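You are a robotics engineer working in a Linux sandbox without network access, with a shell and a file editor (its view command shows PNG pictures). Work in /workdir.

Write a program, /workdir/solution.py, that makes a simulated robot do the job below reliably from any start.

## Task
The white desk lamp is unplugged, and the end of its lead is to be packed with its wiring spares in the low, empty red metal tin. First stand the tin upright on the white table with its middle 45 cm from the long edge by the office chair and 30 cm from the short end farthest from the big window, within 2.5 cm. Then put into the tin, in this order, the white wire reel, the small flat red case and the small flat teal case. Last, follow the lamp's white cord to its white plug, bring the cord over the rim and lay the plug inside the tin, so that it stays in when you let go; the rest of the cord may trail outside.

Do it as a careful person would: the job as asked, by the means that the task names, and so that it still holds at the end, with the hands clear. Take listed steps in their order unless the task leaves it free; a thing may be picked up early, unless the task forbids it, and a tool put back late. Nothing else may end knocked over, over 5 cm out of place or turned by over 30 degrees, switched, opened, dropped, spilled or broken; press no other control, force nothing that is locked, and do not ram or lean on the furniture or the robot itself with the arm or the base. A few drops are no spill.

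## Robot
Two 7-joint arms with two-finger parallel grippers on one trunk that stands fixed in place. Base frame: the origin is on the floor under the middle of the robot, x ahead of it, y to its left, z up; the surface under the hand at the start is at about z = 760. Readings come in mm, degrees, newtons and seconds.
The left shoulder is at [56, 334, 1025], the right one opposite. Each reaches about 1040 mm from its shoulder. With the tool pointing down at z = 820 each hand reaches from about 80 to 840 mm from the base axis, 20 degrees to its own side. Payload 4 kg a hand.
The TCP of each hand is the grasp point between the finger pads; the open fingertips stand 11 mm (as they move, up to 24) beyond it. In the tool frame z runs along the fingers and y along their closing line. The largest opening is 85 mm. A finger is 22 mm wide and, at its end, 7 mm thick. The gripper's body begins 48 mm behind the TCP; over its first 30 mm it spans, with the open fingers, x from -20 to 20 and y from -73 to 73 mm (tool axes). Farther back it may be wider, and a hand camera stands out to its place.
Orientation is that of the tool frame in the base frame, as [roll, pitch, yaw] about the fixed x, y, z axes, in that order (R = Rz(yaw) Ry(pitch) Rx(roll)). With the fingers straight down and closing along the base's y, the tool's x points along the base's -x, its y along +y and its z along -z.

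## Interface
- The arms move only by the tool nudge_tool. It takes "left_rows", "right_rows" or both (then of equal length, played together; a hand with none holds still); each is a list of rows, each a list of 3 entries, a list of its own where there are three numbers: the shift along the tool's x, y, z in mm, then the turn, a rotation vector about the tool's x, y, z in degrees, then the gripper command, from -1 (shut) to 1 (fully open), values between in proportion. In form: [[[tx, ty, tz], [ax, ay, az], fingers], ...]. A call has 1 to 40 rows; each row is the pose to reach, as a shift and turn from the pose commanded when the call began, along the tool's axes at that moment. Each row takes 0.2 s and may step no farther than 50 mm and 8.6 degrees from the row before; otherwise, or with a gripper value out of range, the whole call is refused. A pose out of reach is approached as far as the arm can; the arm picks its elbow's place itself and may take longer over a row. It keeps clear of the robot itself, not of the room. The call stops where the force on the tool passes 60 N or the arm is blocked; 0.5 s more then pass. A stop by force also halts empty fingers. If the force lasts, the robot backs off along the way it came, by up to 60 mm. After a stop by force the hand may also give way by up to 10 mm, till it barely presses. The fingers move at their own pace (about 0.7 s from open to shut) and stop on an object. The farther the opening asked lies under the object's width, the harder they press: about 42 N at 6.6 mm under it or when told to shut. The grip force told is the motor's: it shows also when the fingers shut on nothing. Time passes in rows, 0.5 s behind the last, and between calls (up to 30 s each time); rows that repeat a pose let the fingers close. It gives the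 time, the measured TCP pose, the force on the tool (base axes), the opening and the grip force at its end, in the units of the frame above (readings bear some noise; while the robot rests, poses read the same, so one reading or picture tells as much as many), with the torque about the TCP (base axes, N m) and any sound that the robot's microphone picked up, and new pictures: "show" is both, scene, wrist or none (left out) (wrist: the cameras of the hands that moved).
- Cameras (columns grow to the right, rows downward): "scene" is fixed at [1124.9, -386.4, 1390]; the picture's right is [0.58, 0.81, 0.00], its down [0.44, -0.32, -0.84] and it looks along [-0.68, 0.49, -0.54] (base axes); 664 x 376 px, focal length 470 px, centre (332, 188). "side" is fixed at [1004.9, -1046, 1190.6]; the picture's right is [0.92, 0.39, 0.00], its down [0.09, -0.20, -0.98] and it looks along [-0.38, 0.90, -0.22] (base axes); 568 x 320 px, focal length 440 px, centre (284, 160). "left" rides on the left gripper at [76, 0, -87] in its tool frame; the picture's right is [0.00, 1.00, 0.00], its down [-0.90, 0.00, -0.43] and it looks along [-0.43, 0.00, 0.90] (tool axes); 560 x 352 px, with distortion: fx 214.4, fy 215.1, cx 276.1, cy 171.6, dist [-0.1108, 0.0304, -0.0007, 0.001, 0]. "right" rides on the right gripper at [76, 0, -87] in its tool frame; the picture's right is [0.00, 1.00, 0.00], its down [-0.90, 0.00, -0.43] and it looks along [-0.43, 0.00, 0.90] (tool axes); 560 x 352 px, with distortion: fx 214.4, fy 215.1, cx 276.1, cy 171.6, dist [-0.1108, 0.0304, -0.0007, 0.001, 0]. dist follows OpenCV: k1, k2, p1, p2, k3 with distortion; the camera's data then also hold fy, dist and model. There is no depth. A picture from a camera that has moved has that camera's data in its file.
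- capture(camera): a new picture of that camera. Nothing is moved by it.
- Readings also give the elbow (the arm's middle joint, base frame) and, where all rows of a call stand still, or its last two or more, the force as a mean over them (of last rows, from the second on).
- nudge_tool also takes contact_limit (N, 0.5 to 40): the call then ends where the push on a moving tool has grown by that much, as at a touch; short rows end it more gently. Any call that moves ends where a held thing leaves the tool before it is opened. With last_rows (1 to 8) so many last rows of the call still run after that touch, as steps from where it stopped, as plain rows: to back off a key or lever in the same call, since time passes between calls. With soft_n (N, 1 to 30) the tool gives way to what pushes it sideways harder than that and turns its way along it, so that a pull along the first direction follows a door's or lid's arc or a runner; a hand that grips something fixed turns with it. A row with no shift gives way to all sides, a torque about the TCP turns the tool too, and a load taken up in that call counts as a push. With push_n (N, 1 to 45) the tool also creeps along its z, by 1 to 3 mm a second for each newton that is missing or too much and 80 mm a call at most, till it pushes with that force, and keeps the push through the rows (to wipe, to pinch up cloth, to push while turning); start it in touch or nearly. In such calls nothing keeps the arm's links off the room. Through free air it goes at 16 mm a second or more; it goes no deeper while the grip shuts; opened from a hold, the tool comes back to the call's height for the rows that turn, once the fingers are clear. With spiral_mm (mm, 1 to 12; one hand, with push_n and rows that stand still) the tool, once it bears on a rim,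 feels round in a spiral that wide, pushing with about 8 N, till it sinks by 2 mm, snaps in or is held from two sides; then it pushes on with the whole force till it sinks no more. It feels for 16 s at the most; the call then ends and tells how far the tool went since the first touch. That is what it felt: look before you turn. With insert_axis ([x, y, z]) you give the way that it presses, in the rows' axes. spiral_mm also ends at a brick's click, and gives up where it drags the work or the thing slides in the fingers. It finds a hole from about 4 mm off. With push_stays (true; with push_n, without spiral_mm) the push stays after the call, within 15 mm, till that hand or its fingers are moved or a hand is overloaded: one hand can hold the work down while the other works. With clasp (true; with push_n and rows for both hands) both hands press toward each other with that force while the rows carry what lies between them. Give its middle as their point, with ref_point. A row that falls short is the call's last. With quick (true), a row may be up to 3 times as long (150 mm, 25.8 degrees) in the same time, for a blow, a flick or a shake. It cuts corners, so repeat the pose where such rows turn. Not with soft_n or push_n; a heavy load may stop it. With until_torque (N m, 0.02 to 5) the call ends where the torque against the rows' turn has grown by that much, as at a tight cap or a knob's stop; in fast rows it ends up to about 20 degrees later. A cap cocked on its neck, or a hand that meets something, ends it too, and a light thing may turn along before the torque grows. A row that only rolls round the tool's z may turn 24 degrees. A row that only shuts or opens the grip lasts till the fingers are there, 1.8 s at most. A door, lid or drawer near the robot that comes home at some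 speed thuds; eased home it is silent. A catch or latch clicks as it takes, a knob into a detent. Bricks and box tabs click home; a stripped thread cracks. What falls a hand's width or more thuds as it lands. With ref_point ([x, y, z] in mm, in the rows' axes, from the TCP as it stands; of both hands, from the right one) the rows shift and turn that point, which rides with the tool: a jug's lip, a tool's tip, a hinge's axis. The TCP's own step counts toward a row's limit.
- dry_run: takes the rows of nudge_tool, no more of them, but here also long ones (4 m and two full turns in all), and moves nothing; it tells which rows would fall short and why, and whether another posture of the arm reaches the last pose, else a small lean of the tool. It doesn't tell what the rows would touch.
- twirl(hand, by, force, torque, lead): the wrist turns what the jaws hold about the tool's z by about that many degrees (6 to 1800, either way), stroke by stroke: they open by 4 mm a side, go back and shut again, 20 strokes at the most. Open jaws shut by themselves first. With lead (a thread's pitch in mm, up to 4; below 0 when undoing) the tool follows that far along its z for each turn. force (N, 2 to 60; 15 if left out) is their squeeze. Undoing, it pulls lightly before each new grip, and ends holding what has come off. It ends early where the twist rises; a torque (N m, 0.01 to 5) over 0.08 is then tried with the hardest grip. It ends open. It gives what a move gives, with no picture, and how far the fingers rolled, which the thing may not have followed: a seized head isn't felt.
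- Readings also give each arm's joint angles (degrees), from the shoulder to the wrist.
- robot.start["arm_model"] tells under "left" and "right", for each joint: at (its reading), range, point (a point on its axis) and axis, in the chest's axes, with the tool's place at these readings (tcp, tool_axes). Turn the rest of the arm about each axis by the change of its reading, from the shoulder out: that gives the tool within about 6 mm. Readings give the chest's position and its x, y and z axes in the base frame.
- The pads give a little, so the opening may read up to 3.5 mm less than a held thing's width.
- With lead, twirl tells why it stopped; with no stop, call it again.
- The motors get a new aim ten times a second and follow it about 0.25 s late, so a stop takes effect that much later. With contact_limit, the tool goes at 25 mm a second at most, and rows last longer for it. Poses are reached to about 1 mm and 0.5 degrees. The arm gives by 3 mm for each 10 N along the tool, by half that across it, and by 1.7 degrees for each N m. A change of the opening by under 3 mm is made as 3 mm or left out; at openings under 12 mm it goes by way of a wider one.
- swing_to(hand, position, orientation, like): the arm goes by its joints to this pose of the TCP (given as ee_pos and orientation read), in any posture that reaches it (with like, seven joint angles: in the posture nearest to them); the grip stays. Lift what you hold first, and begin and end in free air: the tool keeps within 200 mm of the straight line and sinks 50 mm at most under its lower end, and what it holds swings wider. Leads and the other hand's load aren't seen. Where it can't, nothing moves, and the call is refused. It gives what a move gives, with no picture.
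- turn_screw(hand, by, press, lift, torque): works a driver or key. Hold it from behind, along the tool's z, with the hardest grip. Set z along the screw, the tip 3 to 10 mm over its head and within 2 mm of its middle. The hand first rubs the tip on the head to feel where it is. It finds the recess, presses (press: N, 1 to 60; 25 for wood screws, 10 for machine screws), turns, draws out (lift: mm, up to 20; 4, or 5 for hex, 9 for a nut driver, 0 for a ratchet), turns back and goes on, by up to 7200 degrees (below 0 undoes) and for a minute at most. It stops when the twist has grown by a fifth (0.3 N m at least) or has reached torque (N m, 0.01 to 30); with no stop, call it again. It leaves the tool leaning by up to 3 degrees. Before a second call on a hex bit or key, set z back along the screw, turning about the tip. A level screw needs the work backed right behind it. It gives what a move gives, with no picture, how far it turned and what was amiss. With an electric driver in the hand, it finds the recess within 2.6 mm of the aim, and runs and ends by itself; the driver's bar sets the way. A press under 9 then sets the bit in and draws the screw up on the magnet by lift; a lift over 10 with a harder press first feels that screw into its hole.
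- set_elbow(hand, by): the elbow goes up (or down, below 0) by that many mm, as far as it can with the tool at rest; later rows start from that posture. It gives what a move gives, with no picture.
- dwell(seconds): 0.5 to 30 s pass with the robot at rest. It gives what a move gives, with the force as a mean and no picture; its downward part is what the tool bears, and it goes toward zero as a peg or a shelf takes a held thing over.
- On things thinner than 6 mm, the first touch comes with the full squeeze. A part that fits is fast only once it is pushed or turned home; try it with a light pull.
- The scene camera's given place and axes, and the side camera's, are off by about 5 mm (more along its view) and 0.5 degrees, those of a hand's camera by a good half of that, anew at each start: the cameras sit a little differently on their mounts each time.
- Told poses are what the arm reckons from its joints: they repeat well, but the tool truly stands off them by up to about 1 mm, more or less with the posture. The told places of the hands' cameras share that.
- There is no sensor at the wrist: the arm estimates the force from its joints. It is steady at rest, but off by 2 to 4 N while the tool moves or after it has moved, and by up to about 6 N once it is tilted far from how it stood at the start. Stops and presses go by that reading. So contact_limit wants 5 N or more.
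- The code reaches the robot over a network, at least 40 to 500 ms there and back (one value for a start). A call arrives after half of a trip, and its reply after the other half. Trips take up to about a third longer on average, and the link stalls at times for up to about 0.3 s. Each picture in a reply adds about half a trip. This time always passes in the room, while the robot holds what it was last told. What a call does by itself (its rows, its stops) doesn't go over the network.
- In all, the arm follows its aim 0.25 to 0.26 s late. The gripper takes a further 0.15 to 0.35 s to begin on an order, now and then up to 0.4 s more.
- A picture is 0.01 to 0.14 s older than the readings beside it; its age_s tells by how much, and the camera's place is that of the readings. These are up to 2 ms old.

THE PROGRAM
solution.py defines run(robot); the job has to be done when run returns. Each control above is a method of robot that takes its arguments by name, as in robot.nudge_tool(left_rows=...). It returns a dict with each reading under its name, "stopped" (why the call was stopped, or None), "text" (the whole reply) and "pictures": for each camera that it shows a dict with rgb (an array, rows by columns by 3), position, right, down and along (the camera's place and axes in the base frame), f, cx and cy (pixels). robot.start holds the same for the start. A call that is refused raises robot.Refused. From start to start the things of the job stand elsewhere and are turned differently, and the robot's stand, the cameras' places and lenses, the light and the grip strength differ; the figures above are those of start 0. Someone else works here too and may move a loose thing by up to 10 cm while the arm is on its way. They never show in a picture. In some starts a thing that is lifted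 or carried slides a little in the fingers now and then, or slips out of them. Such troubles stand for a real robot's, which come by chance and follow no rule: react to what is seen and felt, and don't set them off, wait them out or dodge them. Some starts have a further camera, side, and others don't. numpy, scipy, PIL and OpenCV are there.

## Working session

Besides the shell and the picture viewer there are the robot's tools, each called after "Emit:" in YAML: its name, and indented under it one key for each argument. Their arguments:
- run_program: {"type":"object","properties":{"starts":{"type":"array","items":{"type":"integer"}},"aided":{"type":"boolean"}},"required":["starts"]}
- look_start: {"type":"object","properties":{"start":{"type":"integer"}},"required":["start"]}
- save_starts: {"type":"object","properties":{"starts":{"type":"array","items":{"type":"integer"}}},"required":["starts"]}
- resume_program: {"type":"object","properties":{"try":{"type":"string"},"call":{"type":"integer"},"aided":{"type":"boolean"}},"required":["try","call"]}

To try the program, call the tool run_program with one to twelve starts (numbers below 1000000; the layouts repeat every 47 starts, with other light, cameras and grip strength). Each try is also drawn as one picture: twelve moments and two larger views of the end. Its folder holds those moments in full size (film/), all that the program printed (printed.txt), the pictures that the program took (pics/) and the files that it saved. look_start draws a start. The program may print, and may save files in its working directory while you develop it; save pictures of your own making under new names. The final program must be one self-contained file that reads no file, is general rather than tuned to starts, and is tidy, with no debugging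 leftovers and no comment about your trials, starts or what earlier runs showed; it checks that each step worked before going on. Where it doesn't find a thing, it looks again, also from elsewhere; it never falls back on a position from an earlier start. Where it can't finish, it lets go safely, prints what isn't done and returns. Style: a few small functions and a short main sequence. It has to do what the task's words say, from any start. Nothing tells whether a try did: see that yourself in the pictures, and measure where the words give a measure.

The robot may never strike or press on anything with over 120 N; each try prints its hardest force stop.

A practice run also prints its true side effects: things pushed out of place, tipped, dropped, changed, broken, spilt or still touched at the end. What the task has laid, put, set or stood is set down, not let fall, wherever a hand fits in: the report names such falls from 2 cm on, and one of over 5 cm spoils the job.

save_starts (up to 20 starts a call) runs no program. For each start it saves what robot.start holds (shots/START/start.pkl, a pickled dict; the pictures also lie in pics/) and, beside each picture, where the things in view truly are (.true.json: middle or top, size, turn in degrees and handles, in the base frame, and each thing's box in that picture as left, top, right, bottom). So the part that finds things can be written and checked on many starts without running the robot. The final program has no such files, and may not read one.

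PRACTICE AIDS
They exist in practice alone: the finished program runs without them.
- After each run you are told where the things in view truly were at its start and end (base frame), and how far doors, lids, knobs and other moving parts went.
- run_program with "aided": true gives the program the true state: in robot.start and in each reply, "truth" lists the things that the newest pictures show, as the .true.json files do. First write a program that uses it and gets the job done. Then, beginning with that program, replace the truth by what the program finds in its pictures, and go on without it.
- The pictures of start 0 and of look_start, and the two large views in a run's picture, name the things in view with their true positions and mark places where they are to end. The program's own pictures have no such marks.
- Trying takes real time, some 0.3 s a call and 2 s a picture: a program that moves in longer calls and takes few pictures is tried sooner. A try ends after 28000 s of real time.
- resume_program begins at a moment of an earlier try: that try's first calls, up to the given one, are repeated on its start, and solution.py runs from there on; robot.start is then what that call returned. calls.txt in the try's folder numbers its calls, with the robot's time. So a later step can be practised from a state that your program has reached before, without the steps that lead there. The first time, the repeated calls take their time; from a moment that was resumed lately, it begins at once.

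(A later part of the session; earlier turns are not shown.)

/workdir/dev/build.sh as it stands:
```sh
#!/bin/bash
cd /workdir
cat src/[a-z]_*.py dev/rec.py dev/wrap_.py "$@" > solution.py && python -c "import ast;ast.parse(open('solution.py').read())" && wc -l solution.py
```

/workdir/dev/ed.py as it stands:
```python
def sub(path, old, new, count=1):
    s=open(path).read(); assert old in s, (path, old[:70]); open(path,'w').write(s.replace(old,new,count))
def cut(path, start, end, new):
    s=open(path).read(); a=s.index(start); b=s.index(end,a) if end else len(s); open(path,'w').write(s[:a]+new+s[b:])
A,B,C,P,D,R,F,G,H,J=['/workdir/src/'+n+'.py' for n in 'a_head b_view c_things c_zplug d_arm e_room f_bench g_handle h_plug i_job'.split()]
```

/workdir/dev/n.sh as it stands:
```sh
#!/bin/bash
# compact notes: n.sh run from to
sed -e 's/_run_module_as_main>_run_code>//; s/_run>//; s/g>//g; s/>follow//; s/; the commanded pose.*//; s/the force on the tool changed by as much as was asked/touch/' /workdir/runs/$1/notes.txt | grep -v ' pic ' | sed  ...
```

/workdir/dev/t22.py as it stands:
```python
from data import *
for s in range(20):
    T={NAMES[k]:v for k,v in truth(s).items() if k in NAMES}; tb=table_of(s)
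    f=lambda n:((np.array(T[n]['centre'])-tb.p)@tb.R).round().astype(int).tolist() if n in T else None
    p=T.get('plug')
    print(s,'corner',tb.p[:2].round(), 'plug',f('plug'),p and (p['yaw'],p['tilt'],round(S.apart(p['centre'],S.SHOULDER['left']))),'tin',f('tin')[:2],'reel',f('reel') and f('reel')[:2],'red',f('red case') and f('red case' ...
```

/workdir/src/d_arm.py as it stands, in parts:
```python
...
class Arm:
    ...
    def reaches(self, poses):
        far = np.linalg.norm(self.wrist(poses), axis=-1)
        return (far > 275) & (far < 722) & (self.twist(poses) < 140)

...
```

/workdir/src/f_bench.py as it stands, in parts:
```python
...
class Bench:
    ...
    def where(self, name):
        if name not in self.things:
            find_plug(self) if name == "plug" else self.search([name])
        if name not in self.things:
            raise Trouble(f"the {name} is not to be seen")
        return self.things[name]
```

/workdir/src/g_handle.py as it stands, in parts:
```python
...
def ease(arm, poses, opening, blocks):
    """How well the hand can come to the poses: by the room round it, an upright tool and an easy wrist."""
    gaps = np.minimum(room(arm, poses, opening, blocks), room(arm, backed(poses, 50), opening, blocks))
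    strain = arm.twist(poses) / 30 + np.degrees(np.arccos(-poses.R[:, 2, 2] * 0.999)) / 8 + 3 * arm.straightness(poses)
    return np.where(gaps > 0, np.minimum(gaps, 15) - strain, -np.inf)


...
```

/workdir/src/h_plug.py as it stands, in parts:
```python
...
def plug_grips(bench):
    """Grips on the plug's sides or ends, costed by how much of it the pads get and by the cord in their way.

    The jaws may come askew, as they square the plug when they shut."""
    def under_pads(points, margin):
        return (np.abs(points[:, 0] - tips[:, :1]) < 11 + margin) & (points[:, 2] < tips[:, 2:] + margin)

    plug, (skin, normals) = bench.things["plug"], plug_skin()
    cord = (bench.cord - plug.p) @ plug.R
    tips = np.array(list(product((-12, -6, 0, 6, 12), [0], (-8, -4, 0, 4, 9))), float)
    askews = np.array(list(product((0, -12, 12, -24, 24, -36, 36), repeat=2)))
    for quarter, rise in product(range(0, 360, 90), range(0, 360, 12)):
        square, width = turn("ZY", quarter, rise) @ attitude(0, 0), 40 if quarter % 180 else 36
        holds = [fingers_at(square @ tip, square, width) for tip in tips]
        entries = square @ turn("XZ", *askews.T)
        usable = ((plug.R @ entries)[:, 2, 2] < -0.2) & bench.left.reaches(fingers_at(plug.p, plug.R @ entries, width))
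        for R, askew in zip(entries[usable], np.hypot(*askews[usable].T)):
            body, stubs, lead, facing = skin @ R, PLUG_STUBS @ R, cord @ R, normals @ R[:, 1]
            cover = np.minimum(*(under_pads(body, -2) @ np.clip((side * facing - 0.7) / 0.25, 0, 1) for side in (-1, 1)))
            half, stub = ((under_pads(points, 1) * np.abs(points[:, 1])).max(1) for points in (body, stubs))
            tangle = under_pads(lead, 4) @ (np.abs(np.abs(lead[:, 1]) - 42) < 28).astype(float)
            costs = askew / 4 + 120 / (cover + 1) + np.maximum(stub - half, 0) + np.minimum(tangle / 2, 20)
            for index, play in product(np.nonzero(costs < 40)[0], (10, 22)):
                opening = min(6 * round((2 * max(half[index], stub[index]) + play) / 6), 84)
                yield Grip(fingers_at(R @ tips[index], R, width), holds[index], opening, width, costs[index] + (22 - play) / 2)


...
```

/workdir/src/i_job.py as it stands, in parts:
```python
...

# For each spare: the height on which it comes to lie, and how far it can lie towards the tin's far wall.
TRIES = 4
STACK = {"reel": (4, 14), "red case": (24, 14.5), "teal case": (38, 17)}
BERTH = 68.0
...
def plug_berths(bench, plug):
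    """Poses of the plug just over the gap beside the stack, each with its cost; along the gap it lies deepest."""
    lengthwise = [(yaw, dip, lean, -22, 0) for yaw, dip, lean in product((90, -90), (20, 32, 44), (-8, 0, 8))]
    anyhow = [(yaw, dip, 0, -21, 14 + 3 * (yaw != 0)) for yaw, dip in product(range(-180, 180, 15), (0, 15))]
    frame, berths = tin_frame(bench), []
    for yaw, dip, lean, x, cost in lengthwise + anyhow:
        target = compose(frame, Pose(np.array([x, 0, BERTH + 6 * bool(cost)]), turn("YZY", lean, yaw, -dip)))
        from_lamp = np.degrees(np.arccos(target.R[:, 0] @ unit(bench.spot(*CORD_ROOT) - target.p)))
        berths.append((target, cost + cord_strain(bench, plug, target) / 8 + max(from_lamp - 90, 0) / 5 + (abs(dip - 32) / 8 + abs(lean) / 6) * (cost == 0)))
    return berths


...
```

View /workdir/tmp/a.png

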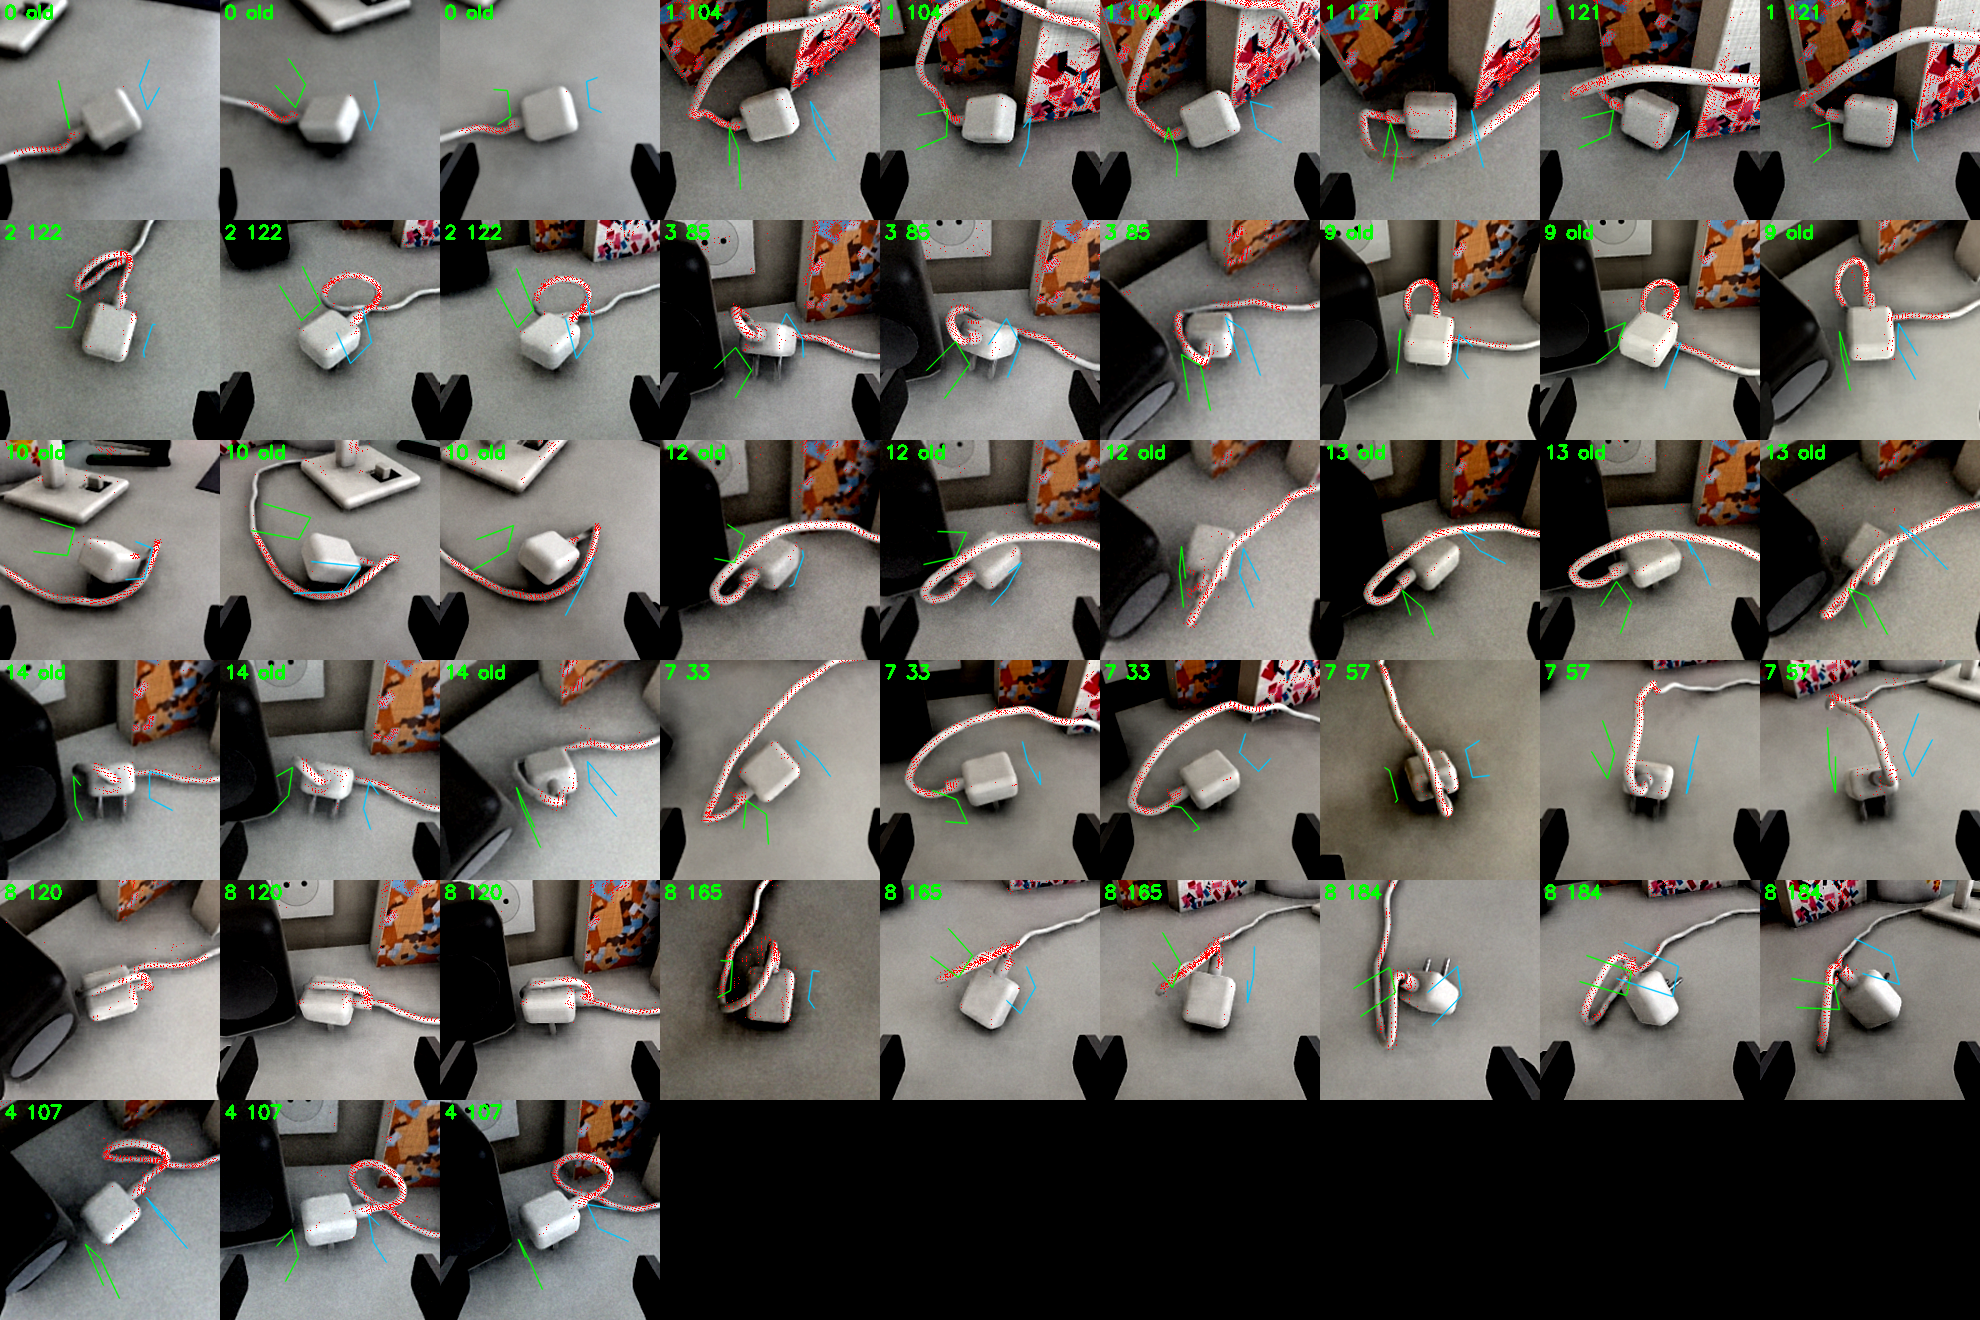

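```bash
cd /workdir/dev; python t22.py 2>&1 | cut -c1-200 | head -30; ls /workdir/runs/008_start1; ls /workdir/start0/pics
```

```text
0 corner [220.  35.] plug [392, 491, 20] (176.0, 21, 820) tin [213, 368] reel [323, 333] red [394, 138] teal [390, 69] goal r 719
1 corner [220. -36.] plug [276, 865, 20] (-155.0, 44, 970) tin [213, 429] reel [292, 282] red [82, 285] teal [461, 111] goal r 741
2 corner [220. -36.] plug [183, 878, 21] (50.0, 2, 920) tin [128, 385] reel [104, 248] red [120, 99] teal [456, 186] goal r 741
3 corner [255.  -0.] plug [186, 892, 18] (-80.0, 43, 974) tin [50, 211] reel [211, 54] red [97, 72] teal [249, 210] goal r 763
4 corner [220.  35.] plug [182, 878, 21] (53.0, 2, 932) tin [188, 199] reel [118, 37] red [63, 185] teal [518, 36] goal r 719
5 corner [291. -36.] plug [75, 578, 21] (106.0, 7, 694) tin [162, 395] reel [336, 81] red [338, 247] teal [481, 288] goal r 807
6 corner [255. -71.] plug [297, 569, 21] (124.0, 1, 838) tin [63, 251] reel [514, 128] red [288, 219] teal [571, 244] goal r 787
7 corner [220. -36.] plug [197, 800, 21] (-135.0, 10, 869) tin [99, 85] reel [410, 299] red [352, 203] teal [267, 271] goal r 741
8 corner [291. -36.] plug [181, 879, 21] (22.0, 7, 990) tin [268, 285] reel [454, 285] red [154, 141] teal [530, 211] goal r 807
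9 corner [255.  -0.] plug [185, 881, 21] (102.0, 8, 964) tin [210, 185] reel [463, 36] red [274, 317] teal [429, 213] goal r 763
10 corner [255.  -0.] plug [403, 554, 19] (32.0, 30, 903) tin [381, 277] reel [429, 39] red [30, 309] teal [350, 135] goal r 763
11 corner [220.  35.] plug [223, 559, 21] (72.0, 17, 718) tin [215, 209] reel [103, 49] red [333, 52] teal [556, 232] goal r 719
12 corner [255. -71.] plug [182, 877, 21] (-98.0, 1, 950) tin [334, 324] reel [276, 111] red [162, 195] teal [518, 292] goal r 787
13 corner [255.  -0.] plug [181, 878, 21] (-111.0, 1, 959) tin [320, 387] reel [360, 34] red [195, 193] teal [539, 238] goal r 763
14 corner [220. -36.] plug [188, 889, 16] (-67.0, 44, 933) tin [386, 388] reel [193, 288] red [317, 247] teal [502, 149] goal r 741
15 corner [255. -71.] plug [233, 558, 20] (-37.0, 22, 777) tin [254, 310] reel [152, 77] red [134, 158] teal [651, 183] goal r 787
16 corner [220.  35.] plug [136, 534, 21] (52.0, 8, 636) tin [181, 420] reel [308, 319] red [115, 255] teal [248, 33] goal r 719
17 corner [291.  35.] plug [135, 512, 20] (153.0, 26, 691) tin [290, 518] reel [208, 45] red [365, 41] teal [516, 201] goal r 787
18 corner [255.  -0.] plug [183, 878, 21] (65.0, 3, 961) tin [324, 340] reel [434, 68] red [238, 126] teal [474, 156] goal r 763
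19 corner [291.  35.] plug [283, 348, 21] (123.0, 4, 725) tin [35, 322] reel [217, 74] red [335, 280] teal [587, 238] goal r 787
calls.txt
film
film.png
log.pkl
notes.txt
pics
printed.txt
solution.py
000_left.json
000_left.png
000_right.json
000_right.png
000_scene.json
000_scene.png
000_side.json
000_side.png
```

```bash
cd /workdir/dev; python - <<'E'
from ed import *
sub(D,"(far < 722)","(far < 727)")
sub(G,"return np.where(gaps > 0, np.minimum(gaps, 15) - strain, -np.inf)","return np.where(gaps > -2, np.minimum(gaps, 15) - strain, -np.inf)")
sub(H,"costs = askew / 4 + 120 / (cover + 1) + np.maximum(stub - half, 0) + np.minimum(tangle / 2, 20)","costs = askew / 4 + 240 / (cover + 2) + np.maximum(stub - half, 0) + np.minimum(tangle / 2, 30) + 6 * (width == 40)")
sub(H,"np.nonzero(costs < 40)","np.nonzero(costs < 60)")
sub(J,"abs(lean) / 6","abs(lean) / 3")
E
python t26.py '[0,27,28,31,16,7,8,9,10,11,37,38,40,41,42,32]' 2>&1 | sed 's/np.float64//g' | cut -c1-200
```

```text
0 old 97 15346 t [0.1 0.3 0.4 0.3]
     ((-12.2), (17.3), 66, 'end askew 17 tip 12,9 tilt 24 twist 7 gap 29 BERTH yaw 90 dip 20 lean -0 tilt 31 twist 44 strain 49')
     ((-47.1), (17.7), 72, 'end askew 27 tip 6,9 tilt 24 twist 6 gap 30 strain 7')
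1 104 2295 2594 t [0.9 0.1 0.2 0.2]
     ((-43.2), (25.5), 66, 'end askew 17 tip -0,-4 tilt 50 twist 25 gap 17 BERTH yaw 165 dip 15 lean 0 tilt 50 twist 24 strain 89')
     ((-60.0), (22.3), 66, 'end askew 17 tip -6,-4 tilt 50 twist 25 gap 21 strain 1')
1 121 1890 4792 t [0.8 0.1 0.1 0.1]
     ((-58.2), (31.8), 66, 'end askew 12 tip -12,4 tilt 52 twist 14 gap 6 BERTH yaw -0 dip 0 lean 0 tilt 24 twist 126 strain 138')
     ((-77.2), (31.8), 66, 'end askew 12 tip -12,4 tilt 52 twist 14 gap 6 strain 4')
2 122 440 20214 t [0.4 0.4 0.5 0.3]
     ((0.4), (11.0), 60, 'side askew 0 tip 6,-0 tilt 18 twist 19 gap 30 BERTH yaw 87 dip 20 lean 8 tilt 33 twist 50 strain 18')
     ((-28.9), (4.7), 60, 'side askew 0 tip -6,9 tilt 18 twist 19 gap 30 strain 4')
3 85 692 2924 t [0.4 0.1 0.1 0.1]
     ((-60.0), (22.1), 54, 'side askew 27 tip 12,-0 tilt 75 twist 68 gap -2 BERTH yaw -82 dip 43 lean -8 tilt 76 twist 26 strain 59')
     ((-83.4), (20.4), 48, 'side askew 27 tip 0,-4 tilt 64 twist 60 gap -2 strain 5')
9 old 479 5230 t [0.2 0.1 0.2 0.2]
     ((-39.6), (16.1), 48, 'side askew 12 tip 0,0 tilt 53 twist 1 gap 1 BERTH yaw 87 dip 20 lean 8 tilt 68 twist 36 strain 56')
     ((-64.0), (13.7), 48, 'side askew 12 tip -6,4 tilt 53 twist 1 gap 1 strain 0')
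10 old 482 6446 t [0.1 0.2 0.3 0.2]
     ((-34.0), (19.4), 66, 'side askew 17 tip 12,0 tilt 53 twist 24 gap 19 BERTH yaw 15 dip 0 lean 0 tilt 84 twist 22 strain 47')
     ((-59.9), (15.7), 66, 'side askew 17 tip 6,-4 tilt 53 twist 24 gap 14 strain 30')
12 old 464 4478 t [0.8 0.1 0.1 0.1]
     ((-48.3), (21.4), 48, 'side askew 12 tip -6,-4 tilt 48 twist 10 gap -0 BERTH yaw -90 dip 20 lean 0 tilt 28 twist 55 strain 46')
     ((-72.0), (21.4), 48, 'side askew 12 tip -6,-4 tilt 48 twist 10 gap -0 strain 2')
13 old 481 3986 t [0.5 0.1 0.2 0.1]
     ((-69.7), (57.4), 60, 'side askew 50 tip -0,-8 tilt 61 twist 65 gap 6 BERTH yaw -90 dip 32 lean 0 tilt 16 twist 55 strain 40')
     ((-93.7), (41.9), 66, 'side askew 43 tip 6,9 tilt 47 twist 67 gap -1 strain 2')
14 old 380 5828 t [0.2 0.2 0.2 0.2]
     ((-45.5), (13.2), 66, 'side askew 17 tip -0,-4 tilt 53 twist 34 gap -2 BERTH yaw -82 dip 43 lean -8 tilt 52 twist 45 strain 69')
     ((-62.3), (12.0), 60, 'side askew 12 tip -6,-4 tilt 53 twist 15 gap 1 strain 11')
7 33 553 8524 t [0.2 0.2 0.5 0.2]
     ((-33.5), (18.5), 66, 'end askew 17 tip -12,0 tilt 32 twist 57 gap 30 BERTH yaw 150 dip 15 lean -0 tilt 28 twist 18 strain 107')
     ((-48.1), (15.4), 66, 'end askew 17 tip -12,9 tilt 32 twist 57 gap 30 strain 3')
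7 57 303 11392 t [0.1 0.2 0.3 0.2]
     ((-0.0), (5.7), 60, 'side askew 0 tip 0,-4 tilt 19 twist 17 gap 30 BERTH yaw -90 dip 44 lean -0 tilt 16 twist 54 strain 14')
     ((-28.6), (2.2), 60, 'side askew 0 tip -0,9 tilt 19 twist 17 gap 30 strain 0')
8 120 434 1842 t [0.2 0.1 0.1 0.1]
     ((-71.4), (26.6), 48, 'end askew 0 tip -12,-4 tilt 62 twist 24 gap -2 BERTH yaw -0 dip 0 lean 0 tilt 60 twist 56 strain 60')
     ((-89.4), (26.6), 48, 'end askew 0 tip -12,-4 tilt 62 twist 24 gap -2 strain 7')
8 165 542 14148 t [0.2 0.4 0.4 0.2]
     ((-12.9), (13.6), 66, 'side askew 17 tip -12,-0 tilt 43 twist 8 gap 30 BERTH yaw 90 dip 32 lean 0 tilt 32 twist 55 strain 12')
     ((-48.2), (8.3), 60, 'side askew 12 tip -12,9 tilt 42 twist 9 gap 30 strain 3')
8 184 357 10202 t [0.2 0.3 0.5 0.2]
     ((-29.0), (10.8), 60, 'side askew 0 tip -0,-4 tilt 52 twist 15 gap 19 BERTH yaw 165 dip 15 lean 0 tilt 33 twist 128 strain 98')
     ((-52.3), (9.4), 60, 'side askew 0 tip 6,9 tilt 52 twist 16 gap 23 strain 18')
4 107 614 6748 t [0.5 0.2 0.3 0.1]
     ((-32.0), (23.3), 66, 'side askew 43 tip 0,9 tilt 42 twist 73 gap 10 BERTH yaw 87 dip 20 lean 8 tilt 33 twist 50 strain 13')
     ((-57.6), (23.3), 66, 'side askew 43 tip 0,9 tilt 42 twist 73 gap 10 strain 1')
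```

```bash
cd /workdir/dev; python - <<'E'
from ed import *
sub(J,"# For each spare: the height on which it comes to lie, and how far it can lie towards the tin's far wall.\nTRIES = 4\n","TRIES = 6\n# For each spare: the height on which it comes to lie, and how far it can lie towards the tin's far wall.\n")
E
./build.sh
```

```text
1324 solution.py
```

Emit:
run_program:
  starts: [1,7,8,12]
  aided: true

```text
start 1: the program ran to its end; ended at 322 s after 161 calls; force stops 0; side effects: none; picture: runs/009_start1/film.png
truly, at the start (base frame, mm): scrap tin middle [674.0, 117.0, 790.0], turned 96.0 degrees; art table top top [1082.0, -473.0, 760.0], turned -45.0 degrees; wire reel middle [626.0, -43.0, 770.0], turned -97.0 degrees; clip case middle [480.0, 108.0, 767.0], turned 62.0 degrees; washer case middle [624.0, -283.0, 767.0], turned -58.0 degrees; desk lamp plug middle [1027.0, 381.0, 780.0], turned -155.0 degrees
truly, at the end (base frame, mm): scrap tin middle [747.0, 80.0, 790.0], turned 99.0 degrees; art table top top [1082.0, -473.0, 760.0], turned -45.0 degrees; wire reel middle [753.0, 66.0, 774.0], turned -136.0 degrees; clip case middle [752.0, 67.0, 791.0], turned 20.0 degrees; washer case middle [752.0, 65.0, 805.0], turned -161.0 degrees; desk lamp plug middle [740.0, 98.0, 810.0], turned -162.0 degrees
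truly, parts that move: desk lamp head turns from 0 (shut) to 70 (open) degrees: -0 at the start, -0 to -0 on the way, -0 at the end; desk lamp switch slides from 0 (shut) to 16 (open) mm: 0 at the start, 0 to 0 on the way, 0 at the end
Trouble in standing the tin at its place: the tin isn't as it was last seen.
Trouble in standing the tin at its place: the tin isn't as it was last seen.
The tin stands at its place, packed.

start 7: the program ran to its end; ended at 603 s after 307 calls; force stops 0; side effects: none; picture: runs/009_start7/film.png
truly, at the start (base frame, mm): scrap tin middle [350.0, -46.0, 790.0], turned 5.0 degrees; wire reel middle [721.0, -114.0, 770.0], turned 37.0 degrees; clip case middle [612.0, -141.0, 767.0], turned -63.0 degrees; washer case middle [600.0, -33.0, 767.0], turned 80.0 degrees; desk lamp plug middle [925.0, 390.0, 781.0], turned -135.0 degrees
truly, at the end (base frame, mm): scrap tin middle [747.0, 78.0, 790.0], turned 49.0 degrees; wire reel middle [750.0, 69.0, 774.0], turned -70.0 degrees; clip case middle [748.0, 71.0, 791.0], turned -158.0 degrees; washer case middle [748.0, 70.0, 805.0], turned 19.0 degrees; desk lamp plug middle [750.0, 330.0, 787.0], turned 177.0 degrees
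truly, parts that move: desk lamp head turns from 0 (shut) to 70 (open) degrees: -0 at the start, -0 to -0 on the way, -0 at the end; desk lamp switch slides from 0 (shut) to 16 (open) mm: 0 at the start, 0 to 0 on the way, 0 at the end
Trouble in laying the plug into the tin: the plug isn't as it was last seen.
Trouble in laying the plug into the tin: the plug isn't as it was last seen.
Trouble in laying the plug into the tin: the tin isn't as it was last seen.
Trouble in laying the plug into the tin: the plug hangs by its cord.
Trouble in laying the plug into the tin: the plug left the fingers.
Trouble in laying the plug into the tin: the tin isn't as it was last seen.
Not done: laying the plug into the tin, and what follows it.

start 8: the program ran to its end; ended at 298 s after 165 calls; force stops 0; side effects: none; picture: runs/009_start8/film.png
truly, at the start (base frame, mm): scrap tin middle [682.0, -24.0, 790.0], turned 41.0 degrees; art table top top [1153.0, -473.0, 760.0], turned -45.0 degrees; wire reel middle [813.0, -155.0, 770.0], turned 161.0 degrees; clip case middle [499.0, -45.0, 767.0], turned -122.0 degrees; washer case middle [815.0, -261.0, 767.0], turned -21.0 degrees; desk lamp plug middle [1040.0, 458.0, 781.0], turned 22.0 degrees
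truly, at the end (base frame, mm): scrap tin middle [813.0, 73.0, 790.0], turned 56.0 degrees; wire reel middle [821.0, 62.0, 774.0], turned 67.0 degrees; clip case middle [820.0, 62.0, 791.0], turned -144.0 degrees; washer case middle [822.0, 60.0, 805.0], turned 36.0 degrees; desk lamp plug middle [1043.0, 452.0, 778.0], turned 13.0 degrees
truly, parts that move: desk lamp head turns from 0 (shut) to 70 (open) degrees: -0 at the start, -0 to -0 on the way, -0 at the end; desk lamp switch slides from 0 (shut) to 16 (open) mm: 0 at the start, 0 to 0 on the way, 0 at the end
Trouble in laying the plug into the tin: the plug isn't as it was last seen.
Trouble in laying the plug into the tin: the hand can't get at the plug.
Trouble in laying the plug into the tin: the hand can't get at the plug.
Trouble in laying the plug into the tin: the hand can't get at the plug.
Trouble in laying the plug into the tin: the hand can't get at the plug.
Trouble in laying the plug into the tin: the hand can't get at the plug.
Not done: laying the plug into the tin, and what follows it.

start 12: the program ran to its end; ended at 321 s after 176 calls; force stops 0; side effects: none; picture: runs/009_start12/film.png
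truly, at the start (base frame, mm): scrap tin middle [721.0, -78.0, 790.0], turned -24.0 degrees; wire reel middle [529.0, -188.0, 770.0], turned -110.0 degrees; clip case middle [508.0, -48.0, 767.0], turned -7.0 degrees; washer case middle [828.0, -231.0, 767.0], turned -126.0 degrees; desk lamp plug middle [1004.0, 420.0, 781.0], turned -98.0 degrees
truly, at the end (base frame, mm): scrap tin middle [784.0, 40.0, 790.0], turned -9.0 degrees; art table top top [1117.0, -509.0, 760.0], turned -45.0 degrees; wire reel middle [791.0, 28.0, 774.0], turned -128.0 degrees; clip case middle [791.0, 30.0, 791.0], turned 30.0 degrees; washer case middle [794.0, 27.0, 805.0], turned -140.0 degrees; desk lamp plug middle [770.0, 55.0, 805.0], turned -49.0 degrees
truly, parts that move: desk lamp head turns from 0 (shut) to 70 (open) degrees: -0 at the start, -0 to -0 on the way, -0 at the end; desk lamp switch slides from 0 (shut) to 16 (open) mm: 0 at the start, 0 to 0 on the way, 0 at the end; stapler arm turns from 0 (shut) to 9 (open) degrees: -0 at the start, -0 to -0 on the way, -0 at the end
Trouble in laying the plug into the tin: the plug isn't as it was last seen.
The tin stands at its place, packed.
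```

```bash
cd /workdir/dev; cat > k.sh <<'E'
#!/bin/bash
for r in "$@"; do for d in /workdir/runs/$r; do echo "=== $(basename $d)"; /workdir/dev/n.sh $(basename $d) | grep -E '^(>> (fetch|lay|find)|   plug|TROUBLE|confirm_plug|short|survey plug|   plan.*strain|   in tin.*plug .-?[0-9]{1,2}, -?[0-9]{1,2},)' | cut -c1-200; done; done
E
./k.sh '009_*'
```

```text
=== 009_start1
survey plug [275.  867.4  27.8] 156.8
TROUBLE the tin isn't as it was last seen
TROUBLE the tin isn't as it was last seen
short 0.6
short 1.2
>> fetch_near teal case
short 0.4
>> lay_plug
   plug [273.9 866.8  29. ] boot 152.1 pitch -23.2 roll -0.2 up 0.9 score 249.8 err [-3.  -0.7  0.3] -7.8 tilt 44
   plan ('left', 60, 27.0, [280.0, 456.0, 74.0], 'mark', -43.6) end askew 0 tip 0,-8 tilt 52 twist 38 gap 16 BERTH yaw 165 dip 15 lean 0 tilt 50 twist 24 strain 89
>> fetch_plug
   plan ('left', 66, 21.4, [191.0, 649.0, 29.0], 'mark', -61.7) end askew 12 tip -12,0 tilt 52 twist 51 gap 14 strain 0
confirm_plug 2.5 [-0.6  1.5  0. ]
confirm_plug 1.8 [-1.5  0.3  0. ]
   plug [199.8 685.3  29.5] boot 187.4 pitch -31.3 roll 25.8 up 0.7 score 226.1 err [ 0.3 -0.9  2.5] 0.3 tilt 43
   plan ('left', 66, 21.0, [280.0, 456.0, 74.0], 'mark', -31.8) side askew 27 tip 12,9 tilt 47 twist 61 gap 30 BERTH yaw -180 dip 0 lean 0 tilt 12 twist 36 strain 66
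confirm_plug 1.8 [-0.6 -1.1  0. ]
confirm_plug 1.6 [-0.  -0.2  0. ]
short 16.8
   in tin: reel [15, -3, 14] t0 red case [14, -3, 31] t0 teal case [15, -4, 45] t0 plug [-19, 4, 50] t16 tin-goal [1.5 8.4] tilt 0
   plug in tin [-20.2   0.3  54.6] body [-21.    3.3  63.6] cord [-1.   0.3 -0.2] top [-0.1  0.3  0.9] 256.9
=== 009_start12
survey plug [189.4 876.8  30.1] 218.0
short 1.2
short 0.8
>> fetch_near teal case
short 0.7
>> lay_plug
   plug [187.7 876.1  31.7] boot 214.9 pitch -6.1 roll 0.0 up 1.0 score 204.8 err [ 1.7 -1.2  1.2] -2.1 tilt 1
   plan ('left', 48, 28.2, [282.0, 455.0, 68.0], 'mark', -56.6) side askew 27 tip -12,-0 tilt 47 twist 29 gap -1 BERTH yaw -90 dip 20 lean 0 tilt 16 twist 55 strain 44
>> fetch_plug
   plan ('left', 54, 27.9, [181.0, 621.0, 32.0], 'mark', -79.0) side askew 24 tip -6,-0 tilt 47 twist 15 gap -2 strain 1
confirm_plug 2.0 [ 0.4 -0.1  0. ]
confirm_plug 2.0 [-1.2  0.1  0. ]
   plug [188.9 658.3  25.4] boot -101.0 pitch 50.8 roll 11.8 up 0.6 score 169.5 err [ 0.5 -2.4  1.7] -3.2 tilt 43
   plan ('left', 60, 5.8, [282.0, 455.0, 68.0], 'mark', -10.9) side askew 0 tip 0,-4 tilt 23 twist 58 gap 30 BERTH yaw -90 dip 44 lean -0 tilt 28 twist 55 strain 55
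confirm_plug 1.1 [0.4 3.5 0. ]
confirm_plug 0.8 [3.2 0.9 0. ]
TROUBLE the plug isn't as it was last seen
>> lay_plug
   plug [189.2 657.6  26.2] boot -101.5 pitch 51.8 roll 12.0 up 0.6 score 159.7 err [ 0.1 -3.2  2.6] -2.8 tilt 43
   plan ('left', 60, 7.3, [282.0, 455.0, 68.0], 'mark', -12.4) side askew 0 tip 0,-4 tilt 22 twist 59 gap 30 BERTH yaw -90 dip 44 lean -0 tilt 28 twist 55 strain 55
confirm_plug 1.2 [-0.1  3.9  0. ]
confirm_plug 0.9 [5.8 1.9 0. ]
short 9.3
   in tin: reel [14, -1, 14] t0 red case [12, 0, 31] t0 teal case [16, 1, 45] t0 plug [-20, -4, 45] t15 tin-goal [1.2 1.8] tilt 0
   plug in tin [-23.5   1.   65.3] body [-21.1  -2.4  56.8] cord [ 0.1 -0.9  0.4] top [ 0.3 -0.4 -0.9] 250.6
=== 009_start7
survey plug [202.7 799.4  31.9] 250.5
>> fetch_near reel
short 0.4
short 0.7
short 1.6
>> lay_plug
   plug [200.9 796.2  31.7] boot 180.2 pitch -6.3 roll -4.9 up 1.0 score 226.8 err [-0.1 -0.3  1.3] 0.7 tilt 10
   plan ('left', 60, 10.3, [281.0, 455.0, 68.0], 'mark', -15.6) side askew 0 tip -12,-0 tilt 43 twist 54 gap 13 BERTH yaw -90 dip 32 lean 0 tilt 4 twist 55 strain 42
>> fetch_plug
   plan ('left', 60, 8.2, [199.0, 629.0, 32.0], 'mark', -45.5) side askew 0 tip -12,9 tilt 43 twist 53 gap 14 strain 4
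confirm_plug 2.0 [ 0.7 -0.7  0. ]
confirm_plug 2.1 [0.6 0.1 0. ]
   plug [202.9 676.3  21.6] boot 199.4 pitch 2.9 roll 69.1 up 0.4 score 240.5 err [ 0.2 -0.4  0.3] 7.0 tilt 70
   plan ('left', 66, 38.8, [281.0, 455.0, 68.0], 'mark', -52.3) side askew 36 tip 0,4 tilt 36 twist 10 gap 30 BERTH yaw 90 dip 44 lean 0 tilt 8 twist 126 strain 170
confirm_plug 1.6 [ 0.6 -0.1  0. ]
confirm_plug 0.4 [1.7 2.4 0. ]
TROUBLE the plug isn't as it was last seen
>> lay_plug
   plug [236.4 687.3  22.5] boot -129.9 pitch 0.7 roll 70.7 up 0.3 score 225.9 err [ 0.4 -0.2  1.3] 3.1 tilt 70
   plan ('left', 66, 29.8, [281.0, 455.0, 68.0], 'mark', -39.6) side askew 36 tip -6,4 tilt 37 twist 31 gap 30 BERTH yaw 90 dip 32 lean 0 tilt 8 twist 126 strain 153
confirm_plug 1.6 [0.1 1.1 0. ]
confirm_plug 0.5 [-2.8 -2.3  0. ]
TROUBLE the plug isn't as it was last seen
>> lay_plug
   plug [254.  702.7  19.5] boot -107.9 pitch -3.3 roll 86.6 up -0.0 score 234.8 err [ 0.3 -0.3  1.6] -68.6 tilt 90
   plan ('left', 66, 21.2, [282.0, 455.0, 74.0], 'mark', -58.1) end askew 27 tip 6,-0 tilt 24 twist 36 gap 30 BERTH yaw 60 dip 0 lean 0 tilt 72 twist 112 strain 137
confirm_plug 2.6 [ 0.8 -1.3  0. ]
confirm_plug 2.4 [ 2.1 -0.7  0. ]
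TROUBLE the tin isn't as it was last seen
>> lay_plug
   plug [ 80.5 747.8  25.9] boot -103.3 pitch -23.4 roll -0.5 up 0.9 score 203.3 err [ 4.3 -2.2 -9.8] -177.1 tilt 157
   plan ('left', 60, 6.1, [277.0, 454.0, 74.0], 'mark', -7.7) side askew 0 tip 6,-0 tilt 11 twist 24 gap 28 BERTH yaw -30 dip 0 lean 0 tilt 12 twist 113 strain 25
confirm_plug 1.9 [2.2 1.5 0. ]
confirm_plug 1.1 [3.4 2.4 0. ]
TROUBLE the plug hangs by its cord
>> lay_plug
   plug [117.6 565.9  20.1] boot -71.9 pitch -5.8 roll -10.4 up -1.0 score 229.3 err [-2.2 -0.2  5.4] 1.0 tilt 174
   plan ('left', 60, 23.3, [276.0, 455.0, 68.0], 'mark', -62.9) side askew 12 tip 6,-8 tilt 55 twist 80 gap 30 BERTH yaw -90 dip 44 lean -0 tilt 88 twist 56 strain 154
confirm_plug 1.1 [ 1.9 -0.2  0. ]
confirm_plug 1.2 [ 2.2 -2.7  0. ]
TROUBLE the plug left the fingers
>> lay_plug
>> find_plug
   plug [109.1 571.4  19.8] boot -56.3 pitch 3.6 roll -16.6 up -1.0 score 276.0 err [-0.8 -0.1  2.9] -1.2 tilt 165
   plan ('left', 60, 16.1, [276.0, 455.0, 68.0], 'mark', -52.6) side askew 12 tip 6,-4 tilt 47 twist 65 gap 17 BERTH yaw -90 dip 44 lean -0 tilt 88 twist 56 strain 139
confirm_plug 1.8 [-0.8 -3.8  0. ]
confirm_plug 1.7 [ 1.2 -1.   0. ]
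TROUBLE the tin isn't as it was last seen
=== 009_start8
survey plug [186.7 891.7  24.5] 228.4
>> fetch_near reel
short 0.8
short 0.8
>> fetch_near teal case
short 1.1
>> lay_plug
   plug [185.4 884.8  32. ] boot -18.5 pitch -6.0 roll -1.3 up 1.0 score 210.2 err [0.3 2.7 1.6] 4.6 tilt 7
   plan ('left', 54, 29.9, [278.0, 455.0, 74.0], 'mark', -70.5) end askew 24 tip 0,-4 tilt 71 twist 39 gap 0 BERTH yaw 0 dip 0 lean 0 tilt 72 twist 56 strain 70
>> fetch_plug
   plan ('left', 48, 30.5, [160.0, 662.0, 32.0], 'mark', -91.2) end askew 0 tip -6,-8 tilt 71 twist 3 gap 2 strain 16
confirm_plug 2.0 [-2.2 -0.1  0. ]
confirm_plug 0.8 [-5.2  0.2  0. ]
TROUBLE the plug isn't as it was last seen
>> lay_plug
   plug [186.4 882.2  27.4] boot -48.7 pitch 44.0 roll 13.2 up 0.7 score 203.0 err [-0.5 -1.1  3. ] -3.5 tilt 43
   plan ('left', 54, 39.9, [278.0, 455.0, 74.0], 'mark', -80.5) end askew 50 tip -6,0 tilt 58 twist 7 gap -2 BERTH yaw 0 dip 0 lean 0 tilt 60 twist 55 strain 66
>> fetch_plug
TROUBLE the hand can't get at the plug
>> lay_plug
   plug [186.3 882.6  27.1] boot -48.2 pitch 44.6 roll 11.5 up 0.7 score 198.8 err [-0.6 -0.9  2.6] -4.6 tilt 43
   plan ('left', 48, 55.7, [278.0, 455.0, 74.0], 'mark', -83.9) end askew 50 tip 0,-8 tilt 57 twist 6 gap 1 BERTH yaw 0 dip 0 lean 0 tilt 60 twist 56 strain 65
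>> fetch_plug
TROUBLE the hand can't get at the plug
>> lay_plug
   plug [186.5 882.2  27.1] boot -47.4 pitch 41.4 roll 13.7 up 0.7 score 184.0 err [-0.3 -0.8  2.4] -3.0 tilt 43
   plan ('left', 48, 49.2, [278.0, 455.0, 74.0], 'mark', -78.3) end askew 50 tip 0,-4 tilt 59 twist 4 gap 3 BERTH yaw 0 dip 0 lean 0 tilt 60 twist 55 strain 64
>> fetch_plug
TROUBLE the hand can't get at the plug
>> lay_plug
   plug [186.  882.4  26.9] boot -48.9 pitch 43.6 roll 13.2 up 0.7 score 204.9 err [-0.7 -0.6  2.4] -4.0 tilt 43
   plan ('left', 48, 50.2, [278.0, 455.0, 74.0], 'mark', -81.6) end askew 50 tip 0,-4 tilt 58 twist 6 gap 0 BERTH yaw 0 dip 0 lean 0 tilt 60 twist 55 strain 65
>> fetch_plug
TROUBLE the hand can't get at the plug
>> lay_plug
   plug [185.8 882.9  24. ] boot -45.3 pitch 44.5 roll 9.5 up 0.7 score 193.2 err [-0.9 -0.2 -0.6] -3.9 tilt 43
   plan ('left', 48, 59.7, [278.0, 455.0, 74.0], 'mark', -87.0) end askew 50 tip 0,-8 tilt 55 twist 6 gap 1 BERTH yaw 0 dip 0 lean 0 tilt 60 twist 56 strain 66
>> fetch_plug
TROUBLE the hand can't get at the plug
```

```bash
cd /workdir/dev; cat show.py; grep -n ' pic ' ../runs/009_start7/notes.txt | sed 's/_run_module_as_main>_run_code>//; s/g>//g' | awk '{print $1,$4}' | sed 's/^[0-9]*://; s/.*lay_plu//' | tr '\n' ' ' | cut -c1-100; echo; grep ' pic ' ../runs/009_start7/notes.txt | awk '{n=split($4,a,">"); printf "%s:%s ", $1, a[n-1]=="look_at"?a[n-2]:a[n-1]}'
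```

```text
import sys,pickle,glob
from common import *
ims=[]
for a in sys.argv[2:]:
    run,ns=a.split(':'); L={n:(w,o) for n,w,o in pickle.load(open(glob.glob(f'/workdir/runs/{run}')[0]+'/log.pkl','rb'))}
    for n in ns.split(','):
        n=list(L)[int(n)] if int(n)<0 else int(n)
        for k,p in L[n][1]['pictures'].items():
            ims.append(lab(p['rgb'],f'{run[-7:]} {n} {k}'))
sheet(ims,int(sys.argv[1]),'/workdir/tmp/a.png')
0 'right', 4 survey>search>look_at>look 6 survey>cord_views>look_at>look 8 survey>cord_views>look_at

0: 4:search 6:cord_views 8:cord_views 10:cord_views 12:stand_tin 14:take 18:take 26:check_tin 28:take 32:take 41:take 45:take 51:pack 57:check_tin 59:take 63:take 68:pack 74:check_tin 76:take 80:take 86:pack 93:check_tin 95:inspect_plug 98:inspect_plug 101:inspect_plug 105:take 109:take 119:inspect_plug 122:inspect_plug 125:inspect_plug 127:take 131:take 134:inspect_plug 138:inspect_plug 142:inspect_plug 144:take 148:take 151:inspect_plug 154:inspect_plug 156:inspect_plug 159:take 163:take 170:lay_plug 182:search 184:stand_tin 189:take 193:take 201:check_tin 203:inspect_plug 207:inspect_plug 210:inspect_plug 215:take 219:take 228:inspect_plug 232:inspect_plug 235:inspect_plug 239:take 243:take 249:cord_views 251:cord_views 253:cord_views 255:inspect_plug 258:inspect_plug 261:inspect_plug 266:take 270:take 275:lay_plug 287:search 289:stand_tin 294:take 298:take 306:check_tin 
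```

```bash
cd /workdir/dev; cat > p.sh <<'E'
#!/bin/bash
grep ' pic ' /workdir/runs/$1/notes.txt | awk '{n=split($4,a,">"); printf "%s:%s ", $1, a[n-1]=="look_at"?a[n-2]:a[n-1]}'; echo
E
chmod +x p.sh; python show.py 4 009_start7:95,105,109,119,122,125,127,131,134,144,148,151,159,163,170,203,215,219,228,239,243,266,270,275
```

```text
(no output)
```

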